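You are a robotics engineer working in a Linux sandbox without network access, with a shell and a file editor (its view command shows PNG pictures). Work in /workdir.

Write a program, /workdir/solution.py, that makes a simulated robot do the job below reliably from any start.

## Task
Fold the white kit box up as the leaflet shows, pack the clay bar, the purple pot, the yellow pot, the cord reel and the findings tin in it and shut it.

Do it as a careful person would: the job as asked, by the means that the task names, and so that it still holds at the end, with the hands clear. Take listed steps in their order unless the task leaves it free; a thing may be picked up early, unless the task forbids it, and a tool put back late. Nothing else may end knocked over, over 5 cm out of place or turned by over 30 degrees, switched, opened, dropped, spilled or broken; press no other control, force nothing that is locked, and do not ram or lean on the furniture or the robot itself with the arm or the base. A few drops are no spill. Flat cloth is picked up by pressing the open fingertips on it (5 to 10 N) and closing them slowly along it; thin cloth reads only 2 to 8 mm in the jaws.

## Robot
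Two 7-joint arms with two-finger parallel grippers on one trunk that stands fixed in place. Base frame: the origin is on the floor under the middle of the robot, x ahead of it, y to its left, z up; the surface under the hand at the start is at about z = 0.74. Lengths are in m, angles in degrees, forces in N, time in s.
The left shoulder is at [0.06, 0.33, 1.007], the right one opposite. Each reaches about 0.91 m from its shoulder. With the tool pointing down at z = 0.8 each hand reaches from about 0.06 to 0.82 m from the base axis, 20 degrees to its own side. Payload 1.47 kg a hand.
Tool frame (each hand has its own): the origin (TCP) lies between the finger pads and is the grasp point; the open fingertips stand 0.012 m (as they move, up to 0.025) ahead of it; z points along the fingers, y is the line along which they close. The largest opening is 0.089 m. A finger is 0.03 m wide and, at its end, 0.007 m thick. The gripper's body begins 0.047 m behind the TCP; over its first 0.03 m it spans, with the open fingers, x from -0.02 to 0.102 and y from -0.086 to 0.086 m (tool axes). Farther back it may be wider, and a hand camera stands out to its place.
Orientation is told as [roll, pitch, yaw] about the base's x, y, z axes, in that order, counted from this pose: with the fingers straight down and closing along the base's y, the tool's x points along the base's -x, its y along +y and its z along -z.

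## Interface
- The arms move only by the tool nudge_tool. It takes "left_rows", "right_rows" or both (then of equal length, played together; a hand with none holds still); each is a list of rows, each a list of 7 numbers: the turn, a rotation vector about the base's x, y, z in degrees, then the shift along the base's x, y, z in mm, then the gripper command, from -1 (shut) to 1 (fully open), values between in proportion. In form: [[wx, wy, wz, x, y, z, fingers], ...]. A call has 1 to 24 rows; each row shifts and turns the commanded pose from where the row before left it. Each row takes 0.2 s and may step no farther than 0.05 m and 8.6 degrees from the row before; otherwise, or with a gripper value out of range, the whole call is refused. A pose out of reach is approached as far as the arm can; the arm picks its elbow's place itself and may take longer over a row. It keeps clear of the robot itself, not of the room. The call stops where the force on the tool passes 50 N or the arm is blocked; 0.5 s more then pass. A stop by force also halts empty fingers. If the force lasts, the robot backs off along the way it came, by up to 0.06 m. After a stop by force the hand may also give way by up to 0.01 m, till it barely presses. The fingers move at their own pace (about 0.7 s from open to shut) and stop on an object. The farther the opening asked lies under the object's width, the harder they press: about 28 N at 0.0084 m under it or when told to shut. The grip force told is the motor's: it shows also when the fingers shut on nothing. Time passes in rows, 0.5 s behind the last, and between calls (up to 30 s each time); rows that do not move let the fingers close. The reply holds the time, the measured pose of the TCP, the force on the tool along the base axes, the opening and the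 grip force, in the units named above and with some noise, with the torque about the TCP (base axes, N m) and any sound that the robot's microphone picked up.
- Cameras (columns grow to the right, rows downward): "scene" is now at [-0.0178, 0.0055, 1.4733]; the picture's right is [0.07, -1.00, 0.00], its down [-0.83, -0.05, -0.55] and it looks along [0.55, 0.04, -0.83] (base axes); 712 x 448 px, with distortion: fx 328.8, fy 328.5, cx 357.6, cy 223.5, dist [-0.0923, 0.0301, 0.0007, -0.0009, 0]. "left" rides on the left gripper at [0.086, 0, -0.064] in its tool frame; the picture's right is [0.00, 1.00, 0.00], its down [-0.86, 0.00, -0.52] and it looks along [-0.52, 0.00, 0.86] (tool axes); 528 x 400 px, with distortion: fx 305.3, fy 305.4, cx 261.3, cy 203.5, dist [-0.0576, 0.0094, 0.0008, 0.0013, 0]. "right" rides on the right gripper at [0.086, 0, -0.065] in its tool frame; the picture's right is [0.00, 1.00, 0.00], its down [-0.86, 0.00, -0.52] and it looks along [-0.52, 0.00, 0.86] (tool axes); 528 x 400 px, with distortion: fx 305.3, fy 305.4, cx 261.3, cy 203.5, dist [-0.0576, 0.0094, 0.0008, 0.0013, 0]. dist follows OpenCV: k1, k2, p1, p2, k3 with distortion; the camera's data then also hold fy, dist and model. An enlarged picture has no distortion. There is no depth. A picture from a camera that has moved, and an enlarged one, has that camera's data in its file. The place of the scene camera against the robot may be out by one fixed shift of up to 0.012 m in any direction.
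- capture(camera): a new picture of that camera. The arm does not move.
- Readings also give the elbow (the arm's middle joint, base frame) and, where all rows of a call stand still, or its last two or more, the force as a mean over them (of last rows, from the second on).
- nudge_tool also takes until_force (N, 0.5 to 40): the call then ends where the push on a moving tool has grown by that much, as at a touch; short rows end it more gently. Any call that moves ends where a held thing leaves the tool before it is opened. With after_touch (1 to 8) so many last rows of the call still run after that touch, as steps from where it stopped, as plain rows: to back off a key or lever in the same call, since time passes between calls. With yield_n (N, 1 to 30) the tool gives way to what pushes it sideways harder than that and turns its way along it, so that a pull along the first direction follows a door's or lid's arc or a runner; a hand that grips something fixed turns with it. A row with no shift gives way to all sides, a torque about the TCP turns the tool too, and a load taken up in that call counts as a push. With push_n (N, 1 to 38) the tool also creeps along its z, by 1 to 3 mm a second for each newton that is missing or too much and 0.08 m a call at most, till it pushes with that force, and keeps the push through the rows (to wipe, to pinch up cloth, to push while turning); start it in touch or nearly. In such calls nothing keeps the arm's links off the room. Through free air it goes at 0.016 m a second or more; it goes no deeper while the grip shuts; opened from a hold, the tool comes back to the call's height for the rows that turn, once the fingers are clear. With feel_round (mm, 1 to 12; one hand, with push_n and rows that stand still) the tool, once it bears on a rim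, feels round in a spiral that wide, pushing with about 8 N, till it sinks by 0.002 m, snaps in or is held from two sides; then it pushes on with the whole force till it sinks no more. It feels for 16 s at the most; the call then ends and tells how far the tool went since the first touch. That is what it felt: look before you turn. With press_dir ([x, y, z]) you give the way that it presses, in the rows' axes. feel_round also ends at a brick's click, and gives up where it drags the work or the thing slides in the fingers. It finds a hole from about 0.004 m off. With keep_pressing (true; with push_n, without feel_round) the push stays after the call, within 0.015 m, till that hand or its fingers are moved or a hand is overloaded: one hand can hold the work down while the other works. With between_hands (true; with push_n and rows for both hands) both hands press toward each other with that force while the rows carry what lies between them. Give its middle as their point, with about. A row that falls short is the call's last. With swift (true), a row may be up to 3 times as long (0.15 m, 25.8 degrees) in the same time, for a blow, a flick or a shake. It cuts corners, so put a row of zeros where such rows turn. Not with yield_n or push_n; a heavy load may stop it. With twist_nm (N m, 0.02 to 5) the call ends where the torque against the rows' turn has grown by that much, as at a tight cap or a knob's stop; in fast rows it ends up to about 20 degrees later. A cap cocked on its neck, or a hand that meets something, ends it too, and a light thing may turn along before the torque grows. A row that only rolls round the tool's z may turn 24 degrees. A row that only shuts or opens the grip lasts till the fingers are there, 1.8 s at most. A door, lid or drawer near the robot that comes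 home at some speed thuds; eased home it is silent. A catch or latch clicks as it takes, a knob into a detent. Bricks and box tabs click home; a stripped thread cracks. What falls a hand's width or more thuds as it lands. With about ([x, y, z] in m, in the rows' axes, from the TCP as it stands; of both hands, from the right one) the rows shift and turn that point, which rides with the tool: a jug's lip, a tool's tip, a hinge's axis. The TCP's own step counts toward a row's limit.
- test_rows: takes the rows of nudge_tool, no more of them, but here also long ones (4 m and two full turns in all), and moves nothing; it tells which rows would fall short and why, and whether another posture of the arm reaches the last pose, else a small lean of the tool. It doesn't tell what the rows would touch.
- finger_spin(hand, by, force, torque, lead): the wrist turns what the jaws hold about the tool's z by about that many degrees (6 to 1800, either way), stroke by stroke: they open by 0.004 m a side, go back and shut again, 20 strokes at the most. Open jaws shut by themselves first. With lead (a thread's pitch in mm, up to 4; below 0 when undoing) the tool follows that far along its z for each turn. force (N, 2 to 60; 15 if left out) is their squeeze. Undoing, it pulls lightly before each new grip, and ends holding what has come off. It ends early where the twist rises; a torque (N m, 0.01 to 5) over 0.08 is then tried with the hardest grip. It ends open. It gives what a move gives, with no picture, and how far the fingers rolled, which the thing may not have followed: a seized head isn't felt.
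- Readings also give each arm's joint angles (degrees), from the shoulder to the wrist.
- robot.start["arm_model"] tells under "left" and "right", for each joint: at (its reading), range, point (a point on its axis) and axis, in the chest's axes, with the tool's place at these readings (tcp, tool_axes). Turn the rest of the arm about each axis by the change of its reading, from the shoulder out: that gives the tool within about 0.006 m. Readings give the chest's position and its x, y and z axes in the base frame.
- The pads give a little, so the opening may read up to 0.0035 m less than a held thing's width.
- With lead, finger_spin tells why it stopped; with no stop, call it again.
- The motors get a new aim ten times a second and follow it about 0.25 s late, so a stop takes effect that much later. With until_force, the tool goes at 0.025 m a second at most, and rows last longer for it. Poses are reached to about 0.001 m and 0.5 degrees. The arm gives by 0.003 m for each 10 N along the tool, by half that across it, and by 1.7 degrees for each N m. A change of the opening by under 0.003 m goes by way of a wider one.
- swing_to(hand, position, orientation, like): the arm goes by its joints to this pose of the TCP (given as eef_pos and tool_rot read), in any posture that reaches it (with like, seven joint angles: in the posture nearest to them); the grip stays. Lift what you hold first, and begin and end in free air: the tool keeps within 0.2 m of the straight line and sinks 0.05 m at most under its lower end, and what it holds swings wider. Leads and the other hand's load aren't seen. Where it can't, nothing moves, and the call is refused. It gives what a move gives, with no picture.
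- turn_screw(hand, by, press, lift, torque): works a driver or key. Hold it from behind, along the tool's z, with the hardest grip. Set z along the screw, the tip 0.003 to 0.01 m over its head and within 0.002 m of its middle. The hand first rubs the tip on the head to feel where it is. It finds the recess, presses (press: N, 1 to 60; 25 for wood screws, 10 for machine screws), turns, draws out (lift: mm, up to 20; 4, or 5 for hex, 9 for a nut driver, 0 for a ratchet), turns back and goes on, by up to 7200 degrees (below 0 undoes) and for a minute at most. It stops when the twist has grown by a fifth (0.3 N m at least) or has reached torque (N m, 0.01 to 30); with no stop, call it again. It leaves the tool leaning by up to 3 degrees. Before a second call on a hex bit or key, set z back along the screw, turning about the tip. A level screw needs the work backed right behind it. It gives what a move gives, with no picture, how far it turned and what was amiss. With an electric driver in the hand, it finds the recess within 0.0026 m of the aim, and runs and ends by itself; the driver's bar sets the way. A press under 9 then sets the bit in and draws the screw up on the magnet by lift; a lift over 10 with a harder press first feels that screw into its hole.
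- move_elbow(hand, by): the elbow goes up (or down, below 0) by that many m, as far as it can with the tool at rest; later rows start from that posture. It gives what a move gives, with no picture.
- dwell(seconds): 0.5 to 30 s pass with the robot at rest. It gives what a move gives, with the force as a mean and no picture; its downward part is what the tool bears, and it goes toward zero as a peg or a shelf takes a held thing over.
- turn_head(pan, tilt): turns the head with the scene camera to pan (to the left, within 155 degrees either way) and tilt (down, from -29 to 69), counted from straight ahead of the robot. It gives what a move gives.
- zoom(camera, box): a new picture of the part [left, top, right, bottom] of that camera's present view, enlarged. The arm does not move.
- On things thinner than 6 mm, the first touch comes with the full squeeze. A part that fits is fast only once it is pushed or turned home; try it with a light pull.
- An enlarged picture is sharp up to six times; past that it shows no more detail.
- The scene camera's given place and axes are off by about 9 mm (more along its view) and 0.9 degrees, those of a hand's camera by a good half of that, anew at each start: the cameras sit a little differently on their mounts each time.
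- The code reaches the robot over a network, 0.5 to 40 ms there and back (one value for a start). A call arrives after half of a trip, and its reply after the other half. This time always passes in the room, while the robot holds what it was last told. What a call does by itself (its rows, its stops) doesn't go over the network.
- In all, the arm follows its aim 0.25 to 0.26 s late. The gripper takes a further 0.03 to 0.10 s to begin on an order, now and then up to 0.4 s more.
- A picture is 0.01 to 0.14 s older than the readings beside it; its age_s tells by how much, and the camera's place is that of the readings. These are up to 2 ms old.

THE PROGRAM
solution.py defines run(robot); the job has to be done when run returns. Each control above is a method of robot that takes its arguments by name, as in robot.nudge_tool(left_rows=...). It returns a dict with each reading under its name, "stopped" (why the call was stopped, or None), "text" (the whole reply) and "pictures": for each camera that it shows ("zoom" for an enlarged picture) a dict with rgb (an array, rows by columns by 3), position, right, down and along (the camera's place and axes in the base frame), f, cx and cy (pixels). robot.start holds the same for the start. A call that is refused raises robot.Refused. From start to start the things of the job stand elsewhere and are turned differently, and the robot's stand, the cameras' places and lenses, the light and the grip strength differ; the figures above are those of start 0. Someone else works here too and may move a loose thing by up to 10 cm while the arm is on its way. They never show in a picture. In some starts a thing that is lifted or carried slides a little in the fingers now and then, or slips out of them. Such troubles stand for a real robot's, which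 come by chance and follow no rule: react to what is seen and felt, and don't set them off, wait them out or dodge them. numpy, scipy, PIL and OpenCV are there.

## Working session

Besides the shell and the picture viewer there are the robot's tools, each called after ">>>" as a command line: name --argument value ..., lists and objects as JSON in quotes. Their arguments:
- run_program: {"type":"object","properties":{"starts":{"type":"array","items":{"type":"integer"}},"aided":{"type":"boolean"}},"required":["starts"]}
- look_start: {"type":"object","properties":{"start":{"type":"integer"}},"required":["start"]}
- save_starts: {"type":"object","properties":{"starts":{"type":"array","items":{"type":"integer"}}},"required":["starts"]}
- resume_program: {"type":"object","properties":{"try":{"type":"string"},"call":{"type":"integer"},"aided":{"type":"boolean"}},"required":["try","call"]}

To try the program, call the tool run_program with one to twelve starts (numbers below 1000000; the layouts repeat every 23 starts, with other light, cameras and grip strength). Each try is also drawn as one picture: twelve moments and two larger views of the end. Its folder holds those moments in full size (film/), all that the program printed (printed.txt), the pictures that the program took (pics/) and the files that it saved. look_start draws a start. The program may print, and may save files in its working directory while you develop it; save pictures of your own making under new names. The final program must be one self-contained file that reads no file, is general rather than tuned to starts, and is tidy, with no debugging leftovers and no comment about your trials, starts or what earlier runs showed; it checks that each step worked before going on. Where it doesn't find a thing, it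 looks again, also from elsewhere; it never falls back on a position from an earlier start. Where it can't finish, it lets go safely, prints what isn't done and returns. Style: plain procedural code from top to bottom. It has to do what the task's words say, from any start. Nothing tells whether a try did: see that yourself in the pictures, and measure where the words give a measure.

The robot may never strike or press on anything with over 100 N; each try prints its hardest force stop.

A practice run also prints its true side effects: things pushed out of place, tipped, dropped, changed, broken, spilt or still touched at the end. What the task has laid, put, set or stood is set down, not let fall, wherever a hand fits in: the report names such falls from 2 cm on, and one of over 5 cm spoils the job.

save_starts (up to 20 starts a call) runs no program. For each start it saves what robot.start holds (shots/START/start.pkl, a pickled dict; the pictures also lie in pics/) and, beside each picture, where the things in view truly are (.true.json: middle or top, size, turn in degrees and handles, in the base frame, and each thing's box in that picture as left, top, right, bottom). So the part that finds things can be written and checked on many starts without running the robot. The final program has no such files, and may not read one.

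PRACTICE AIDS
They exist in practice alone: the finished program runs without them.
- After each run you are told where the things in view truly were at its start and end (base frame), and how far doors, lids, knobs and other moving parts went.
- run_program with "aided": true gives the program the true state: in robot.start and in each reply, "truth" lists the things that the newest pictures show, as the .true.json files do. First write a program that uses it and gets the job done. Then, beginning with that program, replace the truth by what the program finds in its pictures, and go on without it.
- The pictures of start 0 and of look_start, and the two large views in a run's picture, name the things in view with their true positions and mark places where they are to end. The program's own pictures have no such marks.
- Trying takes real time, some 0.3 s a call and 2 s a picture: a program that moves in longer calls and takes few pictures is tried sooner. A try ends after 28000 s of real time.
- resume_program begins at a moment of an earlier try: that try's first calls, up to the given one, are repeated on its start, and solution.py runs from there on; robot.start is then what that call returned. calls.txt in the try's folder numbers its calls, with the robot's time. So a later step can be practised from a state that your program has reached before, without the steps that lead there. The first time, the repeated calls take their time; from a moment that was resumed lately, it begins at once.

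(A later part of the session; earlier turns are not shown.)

```bash
cd /workdir; cat src/p5.py src/p6.py src/p8.py src/p9.py
```

```text
# ---------------------------------------------------------------- folding the tray

def touch_down(hand, height):
    """Lower the hand until it touches what is expected at this height."""
    way = tip(hand)[2] - height + 5
    if not shift(hand, (0, 0, -way), int(way / 1.5), until_force=3):
        raise RuntimeError("the fingers found nothing under them")
    if tip(hand)[2] - lowest_corner(hand) > height + 5:
        raise RuntimeError("the fingers came down on something else")


def come_down(hand, place, turn):
    """Bring the fingertips down beside the card, feeling for anything that has been put there."""
    travel(hand, (*place[:2], 36), turn)
    if shift(hand, (0, 0, place[2] - 36), 6, until_force=6) and tip(hand)[2] > place[2] + 4:
        raise RuntimeError("the fingers came down on something else")


def follow(holder, before):
    """The card has slid as far as the hand that holds it down has given way."""
    S["box"] = S["box"] + (*world_way(tip(holder) - before)[:2], 0)


def hold_down(hand, x, y, turn=(0, 0, 0), newtons=25):
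    """Pin the card to the table with one hand, and keep pressing."""
    travel(hand, (x, y, 16), turn)
    touch_down(hand, 3)
    touched = tip(hand)
    shift(hand, (0, 0, -3))
    shift(hand, (0, 0, 0), 8, push_n=newtons, keep_pressing=True, press_dir=-UP)
    follow(hand, touched)


def pin(hand, x, y, turn=(0, 0, 0)):
    """Hold the card down and make sure that it lies where it is thought to."""
    hold_down(hand, x, y, turn)
    look()
    if np.linalg.norm(tip(hand)[:2] - (x, y)) > 12:
        raise RuntimeError("the box has moved")


def let_go(hand):
    shift(hand, (0, 0, 75), 4)
    stand_by(hand)


def work_on(name):
    S["panel"] = name
    S["steady"] -= set(family(name))


def check_fold(name, low, high, hand_view=None):
    head_view = look()
    measure_fold(hand_view or head_view, name, np.arange(0, 131, 1.5), family(name))
    if not low <= S["folds"][name] <= high:
        raise RuntimeError(f"the {name} stands at {S['folds'][name]:.0f} degrees")


def lift_edge(hand, edge, out, turn, radius, newtons, angles):
    """Press a fingertip against a flat panel's cut edge and carry it up along its arc. Tells whether it held."""
    out, held = np.array([*out, 0.0]), tip(OTHER[hand])
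    come_down(hand, (*edge, 9) + 10 * out, turn)
    level = lowest_corner(hand) + 0.4
    if not shift(hand, (0, 0, level - 1.5 - tip(hand)[2]), 8, until_force=2):
        shift(hand, (0, 0, level + 0.2 - tip(hand)[2]))
    if tip(hand)[2] > level + 1.8:
        raise RuntimeError("the fingers came down on something else")
    shift(hand, (0, 0, -1.2))
    shift(hand, (0, 0, 0), 8, push_n=newtons, press_dir=-out)
    shift(hand, (0, 0, 1.2))
    for start, end in zip((0, *angles), angles):
        arc = [radius * (out * cosd(a) + UP * sind(a)) for a in np.linspace(start, end, int((end - start) / 7) + 1)]
        middle = (start + end) / 2
        play({hand: [[0, 0, 0, *way, -1] for way in np.diff(arc, axis=0)]},
             push_n=newtons, press_dir=-out * cosd(middle) - UP * sind(middle))
        bearing_on = np.linalg.norm(force(hand)) > 2.5
        if not bearing_on:
            break
    clear = tip(hand) + 15 * UP
    move(hand, clear, (*edge, clear[2]) + 18 * out)
    follow(OTHER[hand], held)
    return bearing_on


def start_crease(hand, edge, out, turn, radius, newtons=14, angles=(28, 55)):
    """Lift a flat panel so far that it stays off the table and a finger fits under it."""
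    if not any(lift_edge(hand, edge, out, turn, radius, newtons, angles) for _ in range(3)):
        raise RuntimeError("the fingertip slips off the card's edge")


def push_path(crease, out, radius, angles):
    """Where the fingertips are while they push a panel from outside through these angles."""
    out = np.array([*out, 0.0])
    path = []
    for a in angles:
        if a <= 90:
            aside, height = radius * cosd(a) + 14, max(3, radius * sind(a) - 20)
        else:
            aside = (radius - 13) * cosd(a) + 1.5 * sind(a) + np.interp(a, (130, 160), (12.5, 6))
            height = (radius - 13) * sind(a) - 1.5 * cosd(a) - np.interp(a, (130, 160), (8, 0))
        path.append((*crease, 1.5) + aside * out + height * UP)
    return path


def push_over(hand, crease, out, turn, radius, angle, seconds):
    """Get under a started panel, push it over to an angle and hold it there until the crease has set."""
    path = push_path(crease, out, radius, (0, 30, 45, 60, 75, 90, *np.linspace(100, angle, int((angle - 82) / 11))))
    start = path[0] + np.r_[out, 0] * 4 + 1.5 * UP
    if np.linalg.norm(tip(hand) - start) > 60:
        travel(hand, start + 30 * UP, turn)
    move(hand, start, *path[1:], step=12)
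    pause(seconds)
    move(hand, *path[-2:5:-2], path[5], path[4] + np.r_[out, 0] * 20 + 50 * UP, step=20)


def fold_side(hand):
    s, name = SIGN[hand], hand + " side"
    clear_the_way()
    work_on(name)
    crossed = shoulder(hand)[1] * s < -150
    pin(OTHER[hand], -45, -55 * s, (0, 10 * crossed, 0))
    if S["folds"][name] < 20:
        start_crease(hand, (-45, 138.2 * s), (0, s), (0, 0, 0), 49.2)
    push_over(hand, (-45, 89 * s), (0, s), (0, 0, 0), 49.2, 127, 8)
    let_go(OTHER[hand])
    stand_by(hand)
    check_fold(name, 55, 100)


def fold_ears(hand):
    """Sweep both ears of one side inward, then stand that side up again."""
    s = SIGN[hand]
    clear_the_way()
    work_on(hand + " side")
    pin(OTHER[hand], 0, -60 * s)
    for end, ear in ((-1, hand + " front ear"), (1, hand + " back ear")):
        if S["folds"][ear] < 75:
            path = [(end * x, s * y, z) for x, y, z in (
                (120, 132, 10), (120, 95, 10), (120, 78, 11), (114, 64, 15), (102, 53, 21), (85, 48, 24), (68, 46, 24),
                (50, 52, 24), (40, 62, 24), (36, 72, 24), (42, 58, 24), (45, 70, 80))]
            come_down(hand, path[0], (0, 0, 15 * s))
            move(hand, *path[1:10], step=10)
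            pause(0.5)
            move(hand, *path[10:], step=20)
    come_down(hand, (0, 140 * s, 15), (0, 0, 0))
    move(hand, (0, 115 * s, 20), (0, 102 * s, 24), step=10)
    pause(4)
    move(hand, (0, 135 * s, 24), (0, 140 * s, 80))
    let_go(OTHER[hand])
    stand_by(hand)
    view = look()
    measure_fold(view, hand + " side", range(40, 101, 3), [hand + " side"])
    for ear in (hand + " front ear", hand + " back ear"):
        measure_fold(view, ear, range(0, 131, 3), [ear])
    if min(S["folds"][hand + " front ear"], S["folds"][hand + " back ear"]) < 75:
        raise RuntimeError("an ear is not folded in")


def raise_front():
    """Start the creases of the rim and the inner wall, then push the front wall upright."""
    clear_the_way()
    work_on("front")
    pin("left", 50, 15, (0, 15, 0))
    if not S["folds"]["rim"]:
        start_crease("right", (-179.5, 0), (-1, 0), (90, 0, 0), 52, 8, (28, 55, 62))
        S["folds"].update(rim=16, inner=7)
    else:
        travel("right", (-200, 0, 60), (0, 0, 0), height=110)
    move("right", (-205, 0, 50, 0, -15, 0), (-205, 0, 18))
    move("right", (-205, 0, 7), (-190, 0, 7), (-175, 0, 15),
         *[(-85.9 - 95 * cosd(a), 0, 95 * sind(a) - 23.8) for a in (32, 42, 52)],
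         *[(-92.6 - 77 * cosd(a), 0, 77 * sind(a) - 2.5) for a in (58, 70, 82, 92)], step=10)
    pause(4)
    move("right", (-130, 0, 72), (-175, 0, 55, 90, 0, 0))
    S["folds"]["front"] = 41
    let_go("left")
    stand_by("right")
    check_fold("front", 20, 70)


def roll_front():
    """While one hand holds the sides upright by their back ears, roll the front over the front ears."""
    path = [(-140, 62), (-118, 78), (-98, 89), (-80, 95), (-66, 95), (-54, 88), (-43, 74), (-33, 60), (-28, 47)]
    if S["folds"]["inner"] > 40:
        path = [(-140, 66), (-100, 66), (-80, 64), (-62, 62), (-46, 57), (-32, 48)]
    travel("right", (-185, -20, path[0][1]), (90, 0, -15), height=130)
    travel("left", (75, 0, 64), (0, 0, 0), grip=1, height=90)
    lean = turn_of("left")[1:].clip(-3, 3)
    play({"left": [[lean[1], -lean[0], 0, 0, 0, 0, 1]]})  # level, so that both fingers bear alike
    shift("left", (0, 0, -28), 10, until_force=6)
    shift("left", (-5, 0, 0), 8, push_n=14, keep_pressing=True, press_dir=-UP)
    if tip("left")[2] < 26:
        raise RuntimeError("the fingers missed the back ears")
    caught = move("right", *[(x, -20, z) for x, z in (*path, (-32, 35), (-40, 26))], step=8, until_force=25)
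    S["folds"].update(rim=45, inner=62)
    pause(2)
    if caught or tip("left")[2] < 12 or tip("right")[2] > 40:
        raise RuntimeError("the front did not roll over the ears")
    shift("left", (0, 0, 50), 3)


def seat_front():
    """One hand pushes the inner wall's tabs along the floor to their slots, and the other presses them home."""
    hold_down("left", 98, 45, (0, 0, 18), 30)
    x = tip("right")[0]
    move("right", (x + 9, -16, 21, 0, 3, -10), (x + 2, -16, 14), step=8)
    shift("right", (-14, 0, -1), 7)
    shift("right", (0, 0, 0), 14, push_n=15, press_dir=(-1, 0, 0))
    if abs(tip("right")[0] + 55) > 20:
        raise RuntimeError("the inner wall is not where it should be")
    shift("right", (0, 0, -8), 14, push_n=22, keep_pressing=True, press_dir=-UP)
    shift("left", (0, 20, 80), 4)
    S["box"] = S["box"] + (*world_way((tip("right")[0] + 53.5, 0, 0))[:2], 0)
    move("left", (40, 72, 85, 0, 0, 20), (-73, 68, 80), (-73, 68, 68))
    touch_down("left", 54)
    shift("left", (0, 0, 0), 12, push_n=32, keep_pressing=True, press_dir=-UP)
    shift("right", (18, 0, 16), 3)
    let_go("right")
    let_go("left")


def lock_front():
    if not S["clicks"]:
        roll_front()
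        seat_front()
    if not S["clicks"]:
        raise RuntimeError("the front's tabs did not click home")
    S["folds"].update({"front": 90, "rim": 87, "inner": 93, "left side": 89, "right side": 89})
    S["steady"] |= {"left side", "right side", "rim", "left back ear", "right back ear"}
    S.update(panel=None, stage=None)
    look()


# ---------------------------------------------------------------- folding the lid

def crease_flap():
    """Crease the flap short of a right angle, so that it will press on the front wall and keep the lid down."""
    hand = min(SIGN, key=lambda hand: stretch(hand, (325, 25 * SIGN[hand], 50), (0, 0, 10 * SIGN[hand])))
    s = SIGN[hand]
    clear_the_way()
    work_on("flap")
    pin(OTHER[hand], 165, -45 * s, (-90 * s, 0, -8 * s))
    if S["folds"]["flap"] < 20:
        start_crease(hand, (308, 25 * s), (1, 0), (-90 * s, 0, 10 * s), 40)
    push_over(hand, (268, 25 * s), (1, 0), (-90 * s, 0, 10 * s), 40, 135, 5)
    let_go(OTHER[hand])
    view = capture(hand)
    stand_by(hand)
    check_fold("flap", 62, 110, view)


def crease_wing(hand):
    s, name = SIGN[hand], hand + " wing"
    clear_the_way()
    work_on(name)
    pin(OTHER[hand], 205, -45 * s)
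    if S["folds"][name] < 20:
        start_crease(hand, (210, 125.7 * s), (0, s), (0, 0, 0), 42)
    push_over(hand, (210, 84.5 * s), (0, s), (0, 0, 0), 42, 169, 4)
    let_go(OTHER[hand])
    stand_by(hand)
    check_fold(name, 88, 115)


def raise_lid():
    """Take the lid by its right wing and swing it up with the back wall."""
    pin("left", -35, 30, (0, 0, 10))
    work_on("back")
    hinge, start = np.array([76.6, 0, 1.5]), S["folds"]["back"]
    swing = [(*(hinge + rotation([0, -a, 0]) @ (128.4, -83, 12.5)), 0, 15 - 0.6 * a, 0)
             for a in np.linspace(start, 76, 9)]
    travel("right", np.add(swing[0][:3], (5, 1, 56)), swing[0][3:], grip=-0.3, height=85 + 3 * start)
    move("right", swing[0])
    shift("right", (0, 0, 0), grip=-1)
    move("right", *swing[1:], step=10)
    pause(8)
    move("right", (115, -85, 123), step=10)
    shift("right", (0, 0, 0), grip=-0.3)
    shift("right", (-10, 0, 80), 3)
    let_go("left")
    stand_by("right")
    check_fold("back", 22, 90)


# ---------------------------------------------------------------- shutting the lid

def swing_lid():
    """With one hand against the front wall, swing the lid over with the other until its flap hangs over that wall."""
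    travel("left", (-108, 0, 38), (180, -25, 15), height=110)
    move("left", (-90, 0, 38), step=5)
    S["box"] = S["box"] + (*world_way((tip("left")[0] + 92.7, 0, 0))[:2], 0)
    start = min(S["folds"]["back"], 45) - 5
    behind = [(89.6 + 191 * cosd(a), 0, 191 * sind(a) - 22) for a in np.linspace(start, 90, 7)]
    travel("right", np.add(behind[0], (18, 0, 0)), (90, 0, -10), height=210)
    over = []
    for a in range(100, 161, 10):
        reach = np.interp(a, (130, 160), (120, 100))
        over.append((76.6 + reach * cosd(a) + 1.5 * sind(a) + np.interp(a, (100, 120), (11, 6)), 0,
                     50.7 + reach * sind(a) - 1.5 * cosd(a)))
    S["folds"].update(back=50, lid=45)
    move("right", *behind, step=12)
    if move("right", *over, step=10, until_force=15):
        raise RuntimeError("the lid is caught on a wall")
    shift("left", (-12, 0, 0))
    move("right", (5, 0, 83), (22, 0, 73.5, 90, 15, -10), step=8)


def tuck_flap():
    """Bend the flap in behind the front wall, lower the lid with it and press the lid down."""
    move("left", (-108, 0, 63, 180, -12, 15), (-88, 0, 63), step=8)
    shift("left", (13, 0, 0), 5)
    play({"left": [[0, 0, 0, -0.5, 0, -1.3, -1]] * 5, "right": [[0, 0, 0, -0.2, 0, -2, -1]] * 5})
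    shift("left", (-28, 0, 10), 2)
    shift("right", (0, 0, 0), 12, push_n=12, press_dir=-UP)
    if tip("right")[2] > 62:
        raise RuntimeError("the flap does not go in")


def lid_gap():
    """How wide a dark band the head sees behind the rim: the flap of a lid that is ajar, or else the open tray."""
    view = look()
    strip = np.stack(np.meshgrid(np.arange(-76, -30), np.arange(-72, 73, 4), 53), -1)[:, :, 0]
    shade = np.median(sample(view["rgb"][..., 2], project(view, to_world(strip))), 0)
    return np.sum(shade[11:] < 0.75 * shade[:11].max())


def shut_lid():
    """Swing the lid over unless it is nearly shut, and press it home until its creases have set."""
    if S["panel"] != "lid":
        count_packed()
        for name in set(THINGS) - set(S["packed"]):
            pack(name)
    work_on("lid")
    if S["folds"]["lid"] < 70:
        swing_lid()
        tuck_flap()
        S["folds"].update(back=88, lid=92)
    else:
        travel("right", (30, 0, 75), (90, 0, -10), height=110)
        shift("right", (0, 0, 0), 12, push_n=14, press_dir=-UP)
    pause(25)
    shift("right", (0, 0, 15), 3)
    shift("right", (20, 0, 120), 6)
    stand_by("right")
    stand_by("left")
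    gap = lid_gap()
    if gap > 24:
        S["folds"].update(back=50, lid=45)
    if gap > 2:
        raise RuntimeError("the lid does not stay down")


# ---------------------------------------------------------------- the job

def lift_clear(hand):
    if opening(hand) > 1 and S["now"][hand + "_grip_force"] > 5:
        shift(hand, (0, 0, 0), grip=min((opening(hand) + 12) / 44.5 - 1, 1))
    if tip(hand)[2] < 130:
        shift(hand, (0, 0, 20), 2)
        shift(hand, (0, 0, 150 - tip(hand)[2]), 8, until_force=15)
    if wandering(hand) > 32:
        right_the_elbow(hand)


def back_off():
    """Stand a carried thing on the table, let go of everything and lift both hands clear."""
    if S["held"] and holding(S["held"][1], S["held"][3]):
        hand = S["held"][1]
        try:
            shift(hand, (0, 0, 15), 2)
            stand_aside(S["box"])
        except (RuntimeError, S["robot"].Refused):
            shift(hand, (0, 0, -tip(hand)[2]), 24, until_force=3)
    S["held"] = None
    for hand in sorted(SIGN, key=lambda hand: -np.hypot(*tip(hand)[:2])):
        with suppress(RuntimeError):  # one arm may be in the other's way until that one has risen too
            lift_clear(hand)
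    park_both()


def recover():
    """After a trouble: back off, see how things stand, and bring the box back if it has been moved."""
    back_off()
    if "chart" not in S:
        return
    view = look()
    if S["panel"] not in (None, "front", "flap", "lid"):
        measure_fold(view, S["panel"], np.arange(0, 131, 1.5), family(S["panel"]))
    if S["stage"] and S["placed"] is not None and np.linalg.norm((S["box"] - S["placed"]) * (1, 1, 3)) > 45:
        place_box(S["stage"])


def attempt(step, *arguments):
    """Do a step, several times if need be. Tells whether it was done."""
    for tries in range(5):
        try:
            if tries:
                recover()
            step(*arguments)
            return True
        except (RuntimeError, ValueError, cv2.error, S["robot"].Refused) as trouble:
            print(f"Trouble in {step.__name__}: {trouble}")
    return False


STEPS = [
    ("raise the arms", raise_arms),
    ("find the box", find_box),
    ("look over the table", survey),
    ("fold the left side up", fold_side, "left"),
    ("bring the card into reach", place_box, "tray"),
    ("fold the right side up", fold_side, "right"),
    ("fold the right ears in", fold_ears, "right"),
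    ("fold the left ears in", fold_ears, "left"),
    ("fold the front up", raise_front),
    ("lock the front over the ears", lock_front),
    ("bring the lid into reach", place_box, "lid"),
    ("fold the flap", crease_flap),
    ("fold the right wing", crease_wing, "right"),
    ("fold the left wing", crease_wing, "left"),
    ("raise the back and the lid", raise_lid),
    *[("pack the " + name, pack, name) for name in THINGS],
    ("shut the lid", shut_lid),
]


def run(robot):
    S.update(robot=robot, now=robot.start, table=740.0, box=np.zeros(3), grip={"left": 1, "right": 1}, clicks=0,
             folds=dict.fromkeys(PANELS, 0.0), steady=set(PANELS), panel=None, stage=None, placed=None,
             things={}, tilt=dict.fromkeys(THINGS, 0), packed={}, held=None)
    for number, (_, step, *arguments) in enumerate(STEPS):
        if not attempt(step, *arguments):
            attempt(back_off)
            print("Not done: " + ", ".join(words for words, *_ in STEPS[number:]) + ".")
            return
    print("The box is folded, packed and shut.")
```

```bash
cd /workdir; cat src/p7.py; cat src/dev.py
```

```text
# ---------------------------------------------------------------- carrying the things

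BAR_SLOTS = [(51, 0)]
ROUND_SLOTS = [(13, 36), (13, -36), (-33, 36), (-33, -36)]
SPARE_SLOTS = [(x, y) for x in range(45, -40, -12) for y in range(-60, 61, 12)]


def footprint(name, yaw):
    """Points round a thing's middle, along its outline."""
    length, width, _ = size_of(name)
    outline = ring(mirrored([(-length / 2, width / 2), (length / 2, width / 2)]), 8)
    if length == width:
        outline *= length / 2 / np.linalg.norm(outline, axis=1, keepdims=True)
    return np.c_[outline, np.zeros(len(outline))] @ about_z(yaw).T


def obstacles(skip):
    """Points on the box, in the space under its panels and on all things but one."""
    axes, origin = panel_frames(S["folds"])["lid"]
    lid = np.array([(x, y, 1.5) for x in range(145, 260, 20) for y in range(-60, 61, 20)]) @ axes.T + origin
    card = np.r_[box_points(), lid]
    points = [card] + [card[card[:, 2] > drop] - drop * UP for drop in range(25, 200, 25)]
    for name in set(S["things"]) - {skip}:
        outline = base_of(name) + footprint(name, S["things"][name][2] - S["box"][2])
        points += [outline + size_of(name)[2] * part * UP for part in (0.5, 1)]
    return np.concatenate(points)


def clearance(pose, width, points):
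    """The least gap between the hand, opened so wide, and these points or the clutter on the table."""
    half, sunk = width / 2, 24 - tip_ahead(width / 44.5 - 1)
    blocks = np.array([  # each from and to: (toward the camera, aside, up from the fingertips)
        [(-15.5, half, 0), (15.5, half + 7, 8)], [(-15.5, half, 8), (15.5, half + 13, 39)],
        [(-15.5, 0, 39), (15.5, half + 22, 58)], [(-20, 0, 58 - sunk), (20, 49 + 0.42 * width, 85)],
        [(-33, 0, 69 - sunk), (33, 50, 144)], [(33, 0, 72 - sunk), (105, 22, 108)],
        [(-58, 0, 102 - sunk), (0, 40, 144)], [(-55, 0, 144), (55, 55, 330)]])
    axes = tool_axes(pose[3:]) * (1, 1, -1)
    local = (points - pose[:3]) @ axes
    local[:, 1] = abs(local[:, 1])
    outside = np.maximum(blocks[:, 0] - local[:, None], local[:, None] - blocks[:, 1])
    gaps = np.linalg.norm(outside.clip(0), axis=-1) + outside.max(-1).clip(max=0)
    skin = np.array([(x, s * high[1], z) for low, high in blocks for x in np.linspace(low[0], high[0], 3)
                     for z in np.linspace(low[2], high[2], 4) for s in (1, 0, -1)]) @ axes.T + pose[:3]
    return min(gaps.min(), headroom(to_world(skin)).min() - 5)


def cross_to(hand, goal, name=None):
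    """Bring the hand to a pose, climbing only over what is in the way of it or of the named thing."""
    start, goal = np.r_[tip(hand), turn_of(hand)], np.array(goal, float)
    for pose in (start, goal):
        home = bearing(shoulder(hand) - pose[:3])
        pose[3] = (pose[3] - home) % 360 + home
    goal[3] += 360 * round((bearing(shoulder(hand) - start[:3]) - bearing(shoulder(hand) - goal[:3])) / 360)
    points, parts = obstacles(name), np.linspace(0, 1, 13)[:, None]
    width = max(opening(hand), 44.5 * (S["grip"][hand] + 1))
    radius = 30 + (size_of(name)[0] / 2 if name else 0)
    aside = np.r_[np.cross(UP, goal[:3] - start[:3]), 0, 0, 0] / (np.linalg.norm((goal - start)[:2]) + 20)
    routes = []
    for bow in (0, 50, -50, 100, -100):
        poses = start + (goal - start) * parts + aside * bow * np.sin(np.pi * parts ** 1.5)
        if not S["held"]:  # upright for most of the way, which keeps the wrist away from the shoulder
            poses[:, 4:] = start[4:] * (1 - 3 * parts).clip(0) + goal[4:] * (3 * parts - 2).clip(0)
        for pose in poses:
            pose[3:] = within_reach(hand, pose[:3], pose[3:])
            under = points[np.linalg.norm(points[:, :2] - pose[:2], axis=1) < radius, 2]
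            pose[2] = max([pose[2], 42, *(under + 22)])
            while clearance(pose, width, points) < 12 and pose[2] < 260:
                pose[2] += 12
        raised = np.maximum(poses[:, 2] - np.linspace(start[2], goal[2], 13), 0) > 1
        heights = np.pad(poses[:, 2] * raised, 1)
        poses[:, 2] = np.max([poses[:, 2], heights[2:], heights[:-2]], 0)
        off_table = np.max(30 - charted("ledge", to_world(poses[:, :3]))).clip(0) if S["held"] else 0
        routes.append((poses[:, 2].mean() + 0.1 * abs(bow) + 2 * off_table, bow, poses))
    poses = min(routes)[2]
    if not S["held"] and wandering(hand) > 32:  # left as it is, the elbow would swing outward on the way
        move(hand, *poses[:5], step=45)
        right_the_elbow(hand)
        poses = poses[5:]
    move(hand, *poses, goal, step=25 if S["held"] else 45)


def grip_pose(base, azimuth, pitch):
    """The fingertips' place and turn when they hold a thing that stands at base, leaning away from their camera."""
    turn = (azimuth, -pitch * cosd(azimuth), -pitch * sind(azimuth))
    depth = (17 - 15.5 * sind(pitch)) / cosd(pitch)
    return np.r_[np.add(base, 22 * UP) + tool_axes(turn)[:, 2] * depth, turn]


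def can_reach(hand, pose):
    """Not too far, the camera clear of the arm, and not so near the right shoulder that the elbow swings outward."""
    lean, wrist = np.linalg.norm(pose[4:]), pose[:3] - 271 * tool_axes(pose[3:])[:, 2]
    if hand == "right" and np.linalg.norm((wrist - shoulder(hand))[:2]) < min(245 + 8 * lean, 370):
        return False
    camera_clear = abs(wrapped(pose[3] - bearing(shoulder(hand) - pose[:3]))) > 50
    return camera_clear and stretch(hand, pose[:3], pose[3:]) <= (13 if lean > 47 else 0)


def base_of(name):
    place = S["things"][name]
    return to_box((*place[:2], S["table"] + 3 * in_tray(place)))


def can_right(name, twist, pitch):
    """Whether a round thing on its side is held with its top toward the camera, so that leaning back stands it up."""
    length, _, height = size_of(name)
    return length == height and abs(wrapped(twist - 90)) < 30 and pitch <= 6


def plan_grip(name):
    """The best way to take a thing: its worth, the least gap, the hand, the azimuth, the pitch and the span held."""
    length, width, _ = size_of(name)
    yaw = S["things"][name][2] - S["box"][2]
    holds = [(azimuth, width) for azimuth in range(0, 360, 12)]
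    if length != width:
        holds = [(yaw, width), (yaw + 90, length), (yaw + 180, width), (yaw + 270, length)]
    points, ways = obstacles(name), []
    for hand in SIGN:
        for azimuth, span in holds:
            for pitch in range(0, 55, 6):
                pose = grip_pose(base_of(name), azimuth, pitch)
                if can_reach(hand, pose):
                    gap = clearance(pose, span + 16, points)
                    arm = pose[:3] - shoulder(hand)
                    strain = 0.03 * abs(wrapped(azimuth - bearing(arm))) + 0.01 * np.linalg.norm(arm)
                    strain += 0.03 * max(-SIGN[hand] * pose[1], 0) + max(stretch(hand, pose[:3], pose[3:]), 0)
                    strain += 0.3 * max(370 - np.linalg.norm(arm[:2]), 0)
                    worth = 3 * min(gap, 5) + 0.5 * min(gap, 22) - 0.25 * pitch - 0.1 * span - strain
                    worth += 25 * (gap > 3 and can_right(name, azimuth - yaw, pitch))
                    ways.append((worth, gap, hand, azimuth, pitch, span))
    return max(ways, default=(0, -np.inf, None, 0, 0, width))


def holding(hand, span):
    return span - 6 < opening(hand) < span + 4


def pick_up(name):
    """Take a thing and lift it off."""
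    _, gap, hand, azimuth, pitch, span = plan_grip(name)
    if gap < -1:
        raise RuntimeError(f"there is no room for the fingers round the {name}")
    pose, wide = grip_pose(base_of(name), azimuth, pitch), (span + 16) / 44.5 - 1
    make_way(hand)
    S["grip"][hand] = wide
    cross_to(hand, pose + (0, 0, 50, 0, 0, 0), name)
    pause(0.5)
    before, size = S["things"][name], size_of(name)
    if not see_thing(name, before, 14, capture(hand), 0.4) or np.linalg.norm((S["things"][name] - before)[:2]) > 9:
        raise RuntimeError(f"the {name} has moved")
    if size != size_of(name):
        raise RuntimeError(f"the {name} does not lie as it seemed to")
    if size[0] != size[1]:
        azimuth += (S["things"][name][2] - before[2] + 90) % 180 - 90
    pose = grip_pose(base_of(name), azimuth, pitch)
    pose[:3] -= tool_axes(pose[3:])[:, 2] * (tip_ahead(span / 44.5 - 1) - tip_ahead(wide))
    move(hand, pose + (0, 0, 30, 0, 0, 0))
    if shift(hand, pose[:3] - tip(hand), 10, until_force=5) and tip(hand)[2] > pose[2] + 4:
        raise RuntimeError(f"the fingers came down on the {name}")
    shift(hand, (0, 0, 0), grip=(span - 14) / 44.5 - 1)
    if not holding(hand, span):
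        raise RuntimeError(f"the {name} was missed")
    S["held"] = (name, hand, pitch, span, azimuth - (S["things"][name][2] - S["box"][2]))
    shift(hand, (0, 0, 20), 2)


def set_down(goal, nudge=0):
    """Lower the held thing until it stands, push it a little along x if asked to, and let go."""
    name, hand, _, span, _ = S["held"]
    cross_to(hand, goal + (-nudge, 0, 38, 0, 0, 0), name)
    touched = shift(hand, (0, 0, -46), 20, until_force=3)
    if not holding(hand, span):
        raise RuntimeError(f"the {name} slipped out of the fingers")
    if not touched or tip(hand)[2] > goal[2] + 14:
        raise RuntimeError(f"the {name} did not come to stand")
    shift(hand, (nudge, 0, 0.5), 2)
    shift(hand, (0, 0, 0), grip=(span + 9) / 44.5 - 1)
    S["held"], S["things"][name] = None, np.r_[to_world(goal[:3])[:2], goal[3] + S["box"][2] - S["held"][4]]
    shift(hand, (0, 0, 75 - tip(hand)[2]), 5)
    park(hand)


def room_round(world_places, busy):
    """How far places on the table are from its edge, from its clutter and from the busy points."""
    gap = np.min(np.linalg.norm(world_places[:, None, :2] - busy[:, :2], axis=-1), 1)
    return np.min([gap, charted("room", world_places) - 10, charted("ledge", world_places)], 0)


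def places_aside(box):
    """Places on the table for the held thing, best first: near, roomy and clear of the box's way to a pose."""
    name, hand, stage = *S["held"][:2], STAGES[S["stage"]]
    grid = level_grid(S["box"][:2] + (100, 0), 400, 20, 0).reshape(-1, 3)
    busy = np.r_[to_world(obstacles(name))[::3, :2], swept(stage, box[None])[0],
                 laid_at(stage["fingers"], box[None])[0]]
    gap = room_round(grid, busy) - size_of(name)[0] / 2
    for pose in (S["box"], box):
        gap[inside(stage["outline"].tolist(), to_box(grid, pose))] = -100
    places, gap = to_box(grid[gap > 0]), gap[gap > 0]
    strain = np.array([min(stretch(h, place, (0, 0, 0)) for h in SIGN) for place in places]).clip(0)
    return places[np.argsort(0.05 * np.linalg.norm(places - tip(hand), axis=1) + 0.5 * strain - gap.clip(max=35))[:60]]


def pose_aside(box, pitch):
    """The hand's pose at a place aside, if possible one from which the thing can be taken again without leaning."""
    name, hand, _, span, twist = S["held"]
    points, poses = obstacles(name), []
    for place in places_aside(box):
        for swing in (0, 30, -30, 60, -60):
            pose = grip_pose(place, bearing(place - shoulder(hand)) + swing, pitch)
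            if can_reach(hand, pose) and clearance(pose, span + 9, points) > 8:
                S["things"][name] = np.r_[to_world(place)[:2], pose[3] + S["box"][2] - twist]
                _, gap, _, _, next_pitch, _ = plan_grip(name)
                if gap > 5 and not next_pitch:
                    return pose
                poses.append(pose)
                break
    return poses[0] if poses else None


def stand_aside(box):
    """Stand the held thing on the table, clear of the box's way to a pose, and upright again if the grip allows."""
    name, _, pitch, _, twist = S["held"]
    upright = pose_aside(box, pitch + 50) if can_right(name, twist, pitch) else None
    pose = pose_aside(box, pitch) if upright is None else upright
    if pose is None:
        raise RuntimeError(f"there is no room to stand the {name}")
    set_down(pose)
    if pose is upright:
        S["tilt"][name] = 0
    see_from_head(name)


def plan_draw(name):
    """How shut fingertips best get onto a thing's top: the least gap, the hand, its pose and the way to draw."""
    top, points = base_of(name) + (size_of(name)[2] + 5) * UP, obstacles(name)
    poses = [(hand, np.r_[top, toward + side, lean * cosd(toward), lean * sind(toward)]) for hand in SIGN
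             for toward in range(0, 360, 12) for side in (90, -90) for lean in (10, 22, 32, 42)]
    poses = [(clearance(pose, 0, points), hand, pose) for hand, pose in poses if can_reach(hand, pose)]
    if not poses:
        raise RuntimeError(f"the {name} is out of reach")
    gap, hand, pose = max(poses, key=lambda way: min(way[0], 30) - 0.1 * np.linalg.norm(way[2][4:])
                          - 0.2 * max(stretch(way[1], top, way[2][3:]), -15))

    def worth(way):
        path = pose + np.outer((0.3, 0.6, 1), np.r_[way, 0, 0, 0])
        room = room_round(to_world(path[:, :3]), to_world(points))
        tight = min(*(room - 22), *(clearance(at, 0, points) for at in path), 5)
        upright, leaning = (stretch(hand, path[-1, :3], turn) for turn in ((0, 0, 0), pose[3:]))
        return 8 * tight + min(room[-1], 90) - 0.4 * max(upright, 0) - 4 * max(leaning + 10, 0)

    ways = [length * about_z(toward)[:, 0] for toward in range(0, 360, 12) for length in (40, 60)]
    return gap, hand, pose, max(ways, key=worth)


def draw_out(name):
    """Press on a thing that cannot be gripped where it lies and draw it out. Tells whether there was room to."""
    gap, hand, pose, way = plan_draw(name)
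    if gap < -6:
        return False
    make_way(hand)
    S["grip"][hand] = -1
    cross_to(hand, pose + (0, 0, 20, 0, 0, 0), name)
    touch_down(hand, size_of(name)[2])
    shift(hand, (0, 0, 0), 3, push_n=6, press_dir=-UP)
    shift(hand, way, 18, push_n=6, press_dir=-UP)
    S["things"][name] += (*world_way(way)[:2], 0)
    shift(hand, (0, 0, 45), 3)
    return True


def make_room(name):
    """Give the fingers room round a thing: stand a neighbour aside, draw the thing out or slide the box away."""
    place = S["things"][name]
    loose = set(S["things"]) - set(S["packed"]) - {name}
    neighbours = [other for other in loose if gap_to(other, place) < 110 and plan_grip(other)[1] > 2]
    if neighbours:
        pick_up(min(neighbours, key=lambda other: gap_to(other, place)))
        stand_aside(S["box"])
    elif not draw_out(name):
        place_box("lid")


# ---------------------------------------------------------------- packing

def count_packed():
    """Find the box again, and in it what has been packed. What now lies elsewhere no longer counts."""
    park_both()
    view = look()
    for name, place in list(S["packed"].items()):
        S["things"][name] = np.r_[to_world((*place[:2], 0))[:2], place[2] + S["box"][2]]
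        if not see_thing(name, S["things"][name], 14, view, 0.5) and see_from_head(name):
            del S["packed"][name]


def free_slot():
    """The hand's pose at the first slot that has room for the held thing and the fingers, and the nudge into it."""
    name, hand, pitch, span, twist = S["held"]
    choices = [(ROUND_SLOTS, (0, 180), 6), (ROUND_SLOTS if pitch else SPARE_SLOTS, range(0, 360, 15), 0)]
    if name == "clay bar":
        choices = [(BAR_SLOTS, (twist + 90, twist - 90), 0 if S["packed"] else 6)]
    points, others = obstacles(name), set(S["things"]) - {name}

    def gap(x, y, azimuth):
        outline, pose = to_world(footprint(name, azimuth - twist) + (x, y, 0)), grip_pose((x, y, 3), azimuth, pitch)
        fits = all(gap_to(other, outline).min() > 2 for other in others) and can_reach(hand, pose)
        return clearance(pose, span + 9, points) if fits else -9

    for slots, azimuths, nudge in choices:
        for x, y in slots:
            gaps = [gap(x - nudge, y, azimuth) for azimuth in azimuths]
            if max(gaps) > (1 if pitch else -3):
                return grip_pose((x, y, 3), azimuths[np.argmax(gaps)], pitch), nudge
    return None


def pack(name):
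    """Put a thing into the tray. If need be, room is made round it and it is stood upright or nearer first."""
    for tries in range(7):
        count_packed()
        if name in S["packed"]:
            return
        find_thing(name)
        cramped = plan_grip(name)[1] < 2
        if cramped and not in_tray(S["things"][name]):
            make_room(name)
            continue
        if not cramped:
            pick_up(name)
            slot = None if tries < 3 and can_right(name, S["held"][4], S["held"][2]) else free_slot()
            if slot is None:
                stand_aside(S["box"])
                continue
            set_down(*slot)
        S["packed"][name] = np.r_[base_of(name)[:2], S["things"][name][2] - S["box"][2]]
    raise RuntimeError(f"the {name} does not go into the tray")


# ================= development only =================
import pickle, re, traceback, time
np.set_printoptions(precision=1, suppress=True, linewidth=200)
LOG = open('log.txt', 'w'); D = {'n': 0, 'T': {}, 'views': [], 'N': {}, 'last': {}, 'depth': 0}
def log(*a):
    LOG.write(re.sub(r'\[ ', '[', re.sub(' +', ' ', ' '.join(map(str, a)))) + '\n'); LOG.flush()
TN = {'left side':'left side','right side':'right side','left front ear':'left front ear','right front ear':'right front ear','left back ear':'left back ear','right back ear':'right back ear','front wall':'front','wall top':'rim','inner wall':'inner','back wall':'back','lid':'lid','lid flap':'flap','left lid wing':'left wing','right lid wing':'right wing'}
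SHORT = {'left side':'LS','right side':'RS','left front ear':'LF','right front ear':'RF','left back ear':'LB','right back ear':'RB','front':'FW','rim':'WT','inner':'IW','back':'BW','lid':'LID','flap':'FL','left wing':'LW','right wing':'RW'}
def true_box():
    N = D['N']
    if 'white kit box' not in N: return None
    b = N['white kit box']; yaw = b['yaw'] + 90; c = np.array(b['centre'][:2]) * 1000
    return np.array([*c, wrapped(yaw)])
def true_folds():
    return {TN[k]: v['now'] for k, v in D['N'].items() if k in TN}
def changes():
    s = ''
    for k, v in true_folds().items():
        if abs(v - D['last'].get(k, 0)) > 1.9: s += f'{SHORT[k]}{v:.0f} '; D['last'][k] = v
    b = true_box()
    if b is not None:
        e = np.r_[to_box((*b[:2], 0))[:2], wrapped(b[2] - S['box'][2]), D['N']['white kit box']['tilt']]
        if np.abs(e - D['last'].get('box', 0)).max() > 1.2: s += f'off{e.round().astype(int)} '; D['last']['box'] = e
    for n in THINGS:
        if n in D['N']:
            t = D['N'][n]; p = np.r_[np.array(t['centre']) * 1000, t.get('tilt', 0)]
            if np.abs(p - D['last'].get(n, 0)).max() > 3: s += f"<{n.split()[0]}{p.round().astype(int)} b{to_box(p[:3])[:2].round().astype(int)}> "; D['last'][n] = p
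    return s
class Proxy:
    def __init__(s, r): s.r = r; s.start = r.start; s.Refused = r.Refused; s.take(r.start)
    def take(s, rep):
        if 'truth' in rep:
            D['N'] = {t['name'].replace('white kit box ', ''): t for t in rep['truth']}; D['T'].update(D['N'])
    def __getattr__(s, name):
        def f(**kw):
            rep = getattr(s.r, name)(**kw); D['n'] += 1; s.take(rep)
            if 'left_eef_pos' in rep:
                S['now'] = rep
                fr = [x.name for x in traceback.extract_stack()[:-1] if x.name not in ('play', 'f', 'w', '<module>', '<listcomp>')]
                t = f"{D['n']} [{rep['time_s']:.0f}] {'/'.join(fr[-3:])}: "
                for h in SIGN:
                    if h + '_rows' in kw or kw.get('hand') == h or (name == 'dwell' and np.linalg.norm(force(h)) > 1.5):
                        t += f"{h[0].upper()}{tip(h)} f{force(h)} " + (f"w{opening(h):.0f} " if opening(h) > .5 else '')
                    elif np.linalg.norm(force(h)) > 4: t += f"({h[0]}{force(h).round().astype(int)}) "
                t += changes()
                ey = rep['right_elbow'][1] * 1000; D['ey'] = min(D.get('ey', 0), ey)
                if ey < -345 and ('right_rows' in kw or kw.get('hand') == 'right'): t += f"ELBOW{ey:.0f} J{rep['right_joint angles'][:3]} "
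                elif 'JOINTS' in globals() and ('right_rows' in kw or kw.get('hand') == 'right'): t += f"e{ey:.0f} J{rep['right_joint angles'][:3]} "
                if rep['stopped']: t += 'STOP ' + ('touch' if 'as much as was asked' in rep['stopped'] else str(rep['stopped'])[:200])
                for l in rep['text'].split('\n'):
                    if l.strip() and not re.match(r'(time_s|left_|right_|chest|head pan|left joints|right joints|stopped in|stops so|hardest press)', l): t += ' | ' + l[:200]
                log(t)
            return rep
        return f
_as_view = as_view
def as_view(picture, camera):
    v = _as_view(picture, camera)
    D['views'].append({'n': D['n'], 'view': {**v, 'rgb': v['rgb'].astype(np.uint8)}, 'truth': dict(D['N']), 'state': state()})
    return v
def state():
    import copy
    st = copy.deepcopy({k: ({**v, 'rgb': np.zeros(v['rgb'].shape[:2] + (0,))} if k == 'overview' else v) for k, v in S.items() if k not in ('robot', 'now', 'chart')})
    return {**st, 'chart': S['chart']} if 'chart' in S else st
def traced(name, show=None, mark=False):
    g = globals().get(name)
    if g is None: return
    def w(*a, **k):
        if mark: log('>>', name, *[x for x in a if isinstance(x, (str, int))], 'at call', D['n']); D.setdefault('marks', {})[D['n']] = state()
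        r = g(*a, **k)
        if show: log('  ', name, show(r, *a))
        return r
    globals()[name] = w
def box_err():
    b = true_box()
    return f"box{S['box']} err{None if b is None else S['box'] - b}"
traced('calibrate', lambda r, *a: f"{np.abs(r - S['box']).max():.1f} {box_err()} table{S['table']:.1f} " + ' '.join(str(v) for v in S['mount'].values()))
traced('search_box', lambda r, *a: f"{r[0]:.2f} {r[1]}")
def thing_err(n):
    if n not in S['things'] or n not in D['T']: return f'{n}: -'
    t = D['T'][n]; e = S['things'][n] - (*np.array(t['centre'][:2]) * 1000, t['yaw']); e[2] = (e[2] + 90) % 180 - 90 if n == 'clay bar' else 0
    return f'{n} err{e}'
_fit_box = fit_box
def fit_box(*a):
    r = _fit_box(*a)
    if 'chart' in S: log(f"  fit_box {r[1]:.2f} err{r[0] - true_box() if true_box() is not None else None}")
    return r
traced('measure_fold', lambda r, v, n, *a: f"{n} {S['folds'][n]:.0f} fit{r:.2f} true {true_folds().get(n)}")
traced('lid_gap', lambda r: r)
traced('spot', lambda r, v, n, *a: f"{n} t{a[0]} r{a[2]} {r[0]:.2f}")
traced('best_pose', lambda r, *a: f"{S['box']} -> {r} stuck {a[2]}")
traced('see_thing', lambda r, n, *a: thing_err(n) if r else n + ' unseen')
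traced('plan_grip', lambda r, n: f"{n} gap{r[1]:.0f} {r[2:]}")
traced('plan_draw', lambda r, n: f"{n} gap{r[0]:.0f} {r[1:]}")
_attempt = attempt
def attempt(step, *a):
    log('>>', step.__name__, *a, 'at call', D['n']); D.setdefault('marks', {})[D['n']] = state()
    if 'STOP_AT' in globals() and step.__name__ == STOP_AT: raise KeyboardInterrupt
    return _attempt(step, *a)
_print = print
def print(*a):
    log('PRINT', *a); _print(*a)
def once(step, *a):
    try: step(*a)
    except RuntimeError as e: log('TROUBLE', e)
def from_step(words):
    for w, step, *a in STEPS[[s[0] for s in STEPS].index(words):]:
        if not attempt(step, *a): log('GAVE UP', w); return
_run = run
def run(robot):
    p = Proxy(robot); t0 = time.time()
    try:
        if 'RESUME' in globals():
            S['tilt'] = dict.fromkeys(THINGS, 0); S.update(pickle.loads(RESUME)); S['robot'] = p; S['now'] = robot.start; D['n'] = RESUME_N
            if 'left_eef_pos' not in robot.start: pause(0.5)
            dev_run()
        else: _run(p)
    except BaseException: log(traceback.format_exc()[-900:])
    log('END real', round(time.time() - t0), 'elbow', D.get('ey'))
    log('FINAL', ' '.join(f"{SHORT[k]}{v:.0f}" for k, v in ((TN[k], t['now']) for k, t in D['T'].items() if k in TN)))
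    for v in D['views']:
        v['view']['rgb'] = cv2.imencode('.jpg', v['view']['rgb'][..., ::-1], [cv2.IMWRITE_JPEG_QUALITY, 98, cv2.IMWRITE_JPEG_SAMPLING_FACTOR, cv2.IMWRITE_JPEG_SAMPLING_FACTOR_444])[1]
        v['state'].pop('chart', None)
    pickle.dump({'views': D['views'], 'marks': D.get('marks', {}), 'end': state()}, open('data.pkl', 'wb'))
```

```bash
cd /workdir; cat tools/fake.py; echo ------; cat tools/fuzz.py; echo ------; cat tools/topple_dev.py; echo -----; cat tools/res.py tools/lg.sh tools/sm.sh tools/ed.py
```

```text
# kinematic stand-in for the robot: no physics, vision replaced by the stand-in's own places
import os
os.environ['OMP_NUM_THREADS']=os.environ['OPENBLAS_NUM_THREADS']='1'
exec(open('/workdir/tools/ld.py').read())
cv2.setNumThreads(1)
STATES=pickle.load(open('/workdir/states.pkl','rb'))
F={}
class Fake:
    class Refused(Exception): pass
    def __init__(s):
        R=about_z(180)@TOOL_DOWN
        s.p={h:np.array([545,300*SIGN[h],1104.]) for h in SIGN}; s.R={h:R.copy() for h in SIGN}; s.w={h:0. for h in SIGN}; s.held=None; s.path=[]; s.n=0
    def reply(s,stopped=None):
        r={'stopped':stopped,'text':''}
        for h in SIGN:
            r[h+'_eef_pos']=(s.p[h]/1000).tolist(); r[h+'_tool_rot']=Rotation.from_matrix(s.R[h]@TOOL_DOWN).as_euler('xyz',degrees=True).tolist()
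            r[h+'_width']=s.w[h]/1000; r[h+'_joint angles']=[0]*7; r[h+'_grip_force']=20 if s.held and s.held[1]==h else 0; r[h+'_contact_force']=[0,0,0]; r[h+'_elbow']=[.12,.33*SIGN[h],1.3]
        return r
    def dwell(s,**k): return s.reply()
    def swing_to(s,**k): return s.reply()
    def tip(s,h): return s.p[h]+s.R[h][:,2]*tip_ahead(s.w[h]/44.5-1)
    def nudge_tool(s,until_force=None,push_n=None,**k):
        s.n+=1
        for h in SIGN:
            for row in k.get(h+'_rows',[]):
                s.p[h]=s.p[h]+row[3:6]; s.R[h]=rotation(row[:3])@s.R[h]; w=44.5*(row[6]+1); t=s.tip(h); z=t[2]-S['table']
                s.path.append((s.n,h,s.p[h].copy(),s.R[h].copy()))
                if F.get('disturb') and not s.held and np.linalg.norm(np.r_[F['true'][F['disturb'][0]][:2],752]-t)<130:
                    F['true'][F['disturb'][0]]=F['disturb'][1]; F['disturb']=None
                if s.held and s.held[1]==h:
                    n,_,span,rel,Rrel=s.held; c=s.p[h]+s.R[h]@rel; F['true'][n]=np.r_[c[:2],bearing((s.R[h]@Rrel)[:,0])]
                    if w>span: s.held=None; s.w[h]=w; F['events'].append(f'set {n} {c[:2].round()} b{to_box(c)[:2].round()}')
                    elif until_force and c[2]<S['table']+3*in_tray(c): return s.reply('as much as was asked')
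                    continue
                for n,pl in F['true'].items():
                    d=np.linalg.norm(pl[:2]-t[:2]); L,W,H=THINGS[n][0]
                    span=W if L==W or abs(s.R[h][:2,1]@about_z(pl[2])[:2,0])<.7 else L
                    if d<22 and z<25 and w<span<s.w[h]:
                        s.held=(n,h,span,s.R[h].T@(np.r_[pl[:2],S['table']+3*in_tray(pl)]-s.p[h]),s.R[h].T@about_z(pl[2])); w=span-1
                        F['events'].append(f'pick {n} {h} {tool_turn(s.R[h]).round()}')
                    elif d<15 and s.w[h]<1 and z<H+5:
                        if until_force: return s.reply('as much as was asked')
                        if push_n: F['true'][n]=pl+(*row[3:5],0); F['events']+=['draw '+n]*(F['events'][-1:]!=['draw '+n])
                s.w[h]=w
        return s.reply()
def look(): return None
def capture(c): return None
def see_thing(name,centre,reach,view=None,sure=.66,tilt=None):
    ok=np.abs(F['true'][name][:2]-centre[:2]).max()<=reach
    if ok: S['things'][name]=F['true'][name].copy()
    return ok
def see_from_head(name,tilt=None): S['things'][name]=F['true'][name].copy(); return True
def slide_box(goal):
    for n in F['true']:
        if in_tray(F['true'][n]): F['true'][n]=np.r_[to_world(to_box((*F['true'][n][:2],0)),goal)[:2],F['true'][n][2]+goal[2]-S['box'][2]]
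    S['box']=goal.copy(); F['events'].append('slide')
_print=print
def print(*a): F['events'].append(' '.join(map(str,a)))
def setup(run,mark='pack clay bar'):
    use(STATES[run][mark]); S['robot']=Fake(); S['now']=S['robot'].reply(); S['grip']={'left':-1,'right':-1}
    F.update(true=copy.deepcopy(S['things']),events=[],disturb=None)
def random_place(name,rng):
    card=to_world(box_points())
    for _ in range(200):
        p=F['true'][name]+np.r_[rng.uniform(40,100)*about_z(rng.uniform(0,360))[:2,0],rng.uniform(-40,40)]
        out=footprint(name,p[2])+(*p[:2],0)
        if charted('ledge',out).min()<5 or charted('room',out).min()<4: continue
        if np.linalg.norm(out[:,None,:2]-card[:,:2],axis=-1).min()<6 or inside(STAGES['lid']['outline'].tolist(),to_box(np.r_[p[:2],0])[None])[0] and abs(to_box(np.r_[p[:2],0])[1])<90: continue
        if all(gap_to(o,out).min()>5 for o in S['things'] if o!=name): return p
------
exec(open('/workdir/tools/fake.py').read())
def case(run,seed):
    rng=np.random.default_rng([seed,int(run.split('start')[1])]); setup(run); name=list(THINGS)[seed%5]
    p=random_place(name,rng)
    if p is None: return None
    F['disturb']=(name,p); was=F['true'][name][:2].round()
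    ok=all(attempt(pack,n) for n in THINGS)
    return ok,f"{run} seed{seed} {name} {was}->{p[:2].round()} b{to_box(np.r_[p[:2],0])[:2].round()}"
if sys.argv[1]=='one':
    _print(case(sys.argv[2],int(sys.argv[3])),*F['events'],sep='\n')
else:
    for seed in range(int(sys.argv[1]),int(sys.argv[2])):
        for run in STATES:
            t=time.time()
            try: r=case(run,seed)
            except Exception as e: r=(False,f'{run} seed{seed} CRASH {e!r}')
            if r: _print('ok  ' if r[0] else 'FAIL',r[1],'picks',sum(e.startswith('pick') for e in F['events']),'draws',sum(e.startswith('draw') for e in F['events']),'slides',F['events'].count('slide'),round(time.time()-t),[e[17:] for e in F['events'] if e.startswith('Trouble') and 'has moved' not in e][:2],flush=True)
------
def probe_reach():
    S['box']=np.zeros(3)
    for hand,cases in (('left',[(314,-355,-4,24),(284,-433,-76,24),(284,-433,-60,30),(300,-330,-70,0),(270,-255,-70,0),(270,-255,0,18),(270,-255,180,0),(300,-100,0,24),(300,-100,0,36),(300,100,0,24),(300,-255,0,30),(340,-355,0,24)]),):
        for x,y,az,p in cases:
            pose=grip_pose((x,y,0),az,p); ax=tool_axes(pose[3:]); o,a=world_tool(hand)
            row=[*Rotation.from_matrix(ax@a.T).as_rotvec(degrees=True),*(to_world(pose[:3])-ax[:,2]*22-o),-1]
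            r=S['robot'].test_rows(**{hand+'_rows':[[float(v) for v in row]]})
            log('TEST',x,y,az,p,'wrist',(pose[:3]-271*ax[:,2]).round(),round(float(stretch(hand,pose[:3],pose[3:]))),r['text'][:260].replace('\n',' '))
def topple(name):
    global plan_grip
    find_thing(name)
    if plan_grip(name)[4]>0:
        pick_up(name); stand_aside(S['box'])
    keep=plan_grip; w=list(plan_grip(name)); w[4]=-12
    plan_grip=lambda n: tuple(w)
    try: pick_up(name)
    finally: plan_grip=keep
    h=list(S['held']); h[2]=66; S['held']=tuple(h); hand=h[1]
    pts=obstacles(name); best=[]
    for x in range(400,900,30):
        for y in range(-330,100,30):
            pl=to_box((x,y,S['table']))
            if room_round(np.array([[x,y,0.]]),to_world(pts))[0]<55 or inside(STAGES['tray']['outline'].tolist(),pl[None])[0]: continue
            for az in range(0,360,30):
                pose=grip_pose(pl,az,66); pose[:3]=pl+22*UP+tool_axes(pose[3:])[:,2]*8
                if can_reach(hand,pose) and stretch(hand,pose[:3],pose[3:])<-30 and np.linalg.norm((pose[:3]-271*tool_axes(pose[3:])[:,2]-shoulder(hand))[:2])>380 and clearance(pose,60,pts)>8: best.append(pose)
    pose=best[np.random.default_rng(len(name)).integers(len(best))]
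    cross_to(hand,pose+(0,0,38,0,0,0),name); shift(hand,(0,0,-50),20,until_force=3); shift(hand,(0,0,0),grip=(h[3]+12)/44.5-1)
    S['held']=None; S['things'][name]=np.r_[to_world(pose[:3])[:2],0]; log('TOPPLED',name,'top toward',pose[3]+180+S['box'][2])
    shift(hand,(0,0,80),4); park(hand)
def shoot():
    park_both(); capture('scene')
    for name in THINGS:
        c=np.array(D['T'][name]['centre'])*1000
        zoom(level_grid(c,105,105,12).reshape(-1,3))
    for name in THINGS:
        c=to_box(np.array(D['T'][name]['centre'])*1000); S['grip']['right']=0.3
        for az,z in ((-50,60),(60,60),(0,160)):
            cross_to('right',(c[0],c[1],z,az-S['box'][2]+40,0,0)); pause(.5); capture('right')
    park('right')
STEPS[:]=[STEPS[0],('r',probe_reach)]+STEPS[1:3]+[('s',lambda:S.update(stage='tray'))]+[('t',topple,n) for n in ('cord reel','findings tin','yellow pot','purple pot')]+[('s',shoot)]
-----
# usage: res.py runs/NNN_startK call "code;code"  -> solution.py that resumes there
import sys,pickle,subprocess,textwrap
subprocess.run('/workdir/tools/build.sh')
D=pickle.load(open(sys.argv[1]+'/data.pkl','rb')); n=int(sys.argv[2])
st=D['marks'].get(n) or [v['state'] for v in D['views'] if v['n']<=n][-1]
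if 'chart' in D['end']: st.setdefault('chart',D['end']['chart'])
print('marks',list(D['marks']))
open('/workdir/solution.py','a').write(f"\nRESUME={pickle.dumps(st)!r}\nRESUME_N={n}\ndef dev_run():\n"+textwrap.indent(sys.argv[3],'    ')+'\n')
#!/bin/bash
cd /workdir; d=${2:-$(ls -d runs/* | tail -1)}; grep -v '^ *File\|\^\^\|^ *r = g(\|else: _run' $d/log.txt | sed -e 's/| stops so far.*//' -e 's/run\///g;s/dev_//' | cut -c1-${W:-190} | tail -${1:-60}
#!/bin/bash
# summary of the last batch of runs
cd /workdir; n=$(ls runs | tail -1 | cut -d_ -f1); n=${2:-$n}
for d in runs/${n}_*; do echo == $d; grep -E "${1:-calibrate|PRINT|FINAL|measure_fold|Error|ELBOW|END|STOP stopped|leant|heard}" $d/log.txt | sed -e 's/| stops so far.*//' | cut -c1-${W:-170}; done
def sub(path, old, new):
    path='/workdir/src/'+path+'.py' if '/' not in path else path
    s=open(path).read()
    assert s.count(old)==1, (path, s.count(old), old)
    open(path,'w').write(s.replace(old,new))
def between(path, a, b, new):
    path='/workdir/src/'+path+'.py' if '/' not in path else path
    s=open(path).read(); i=s.index(a); j=s.index(b,i) if b else len(s)
    open(path,'w').write(s[:i]+new+s[j:])
```

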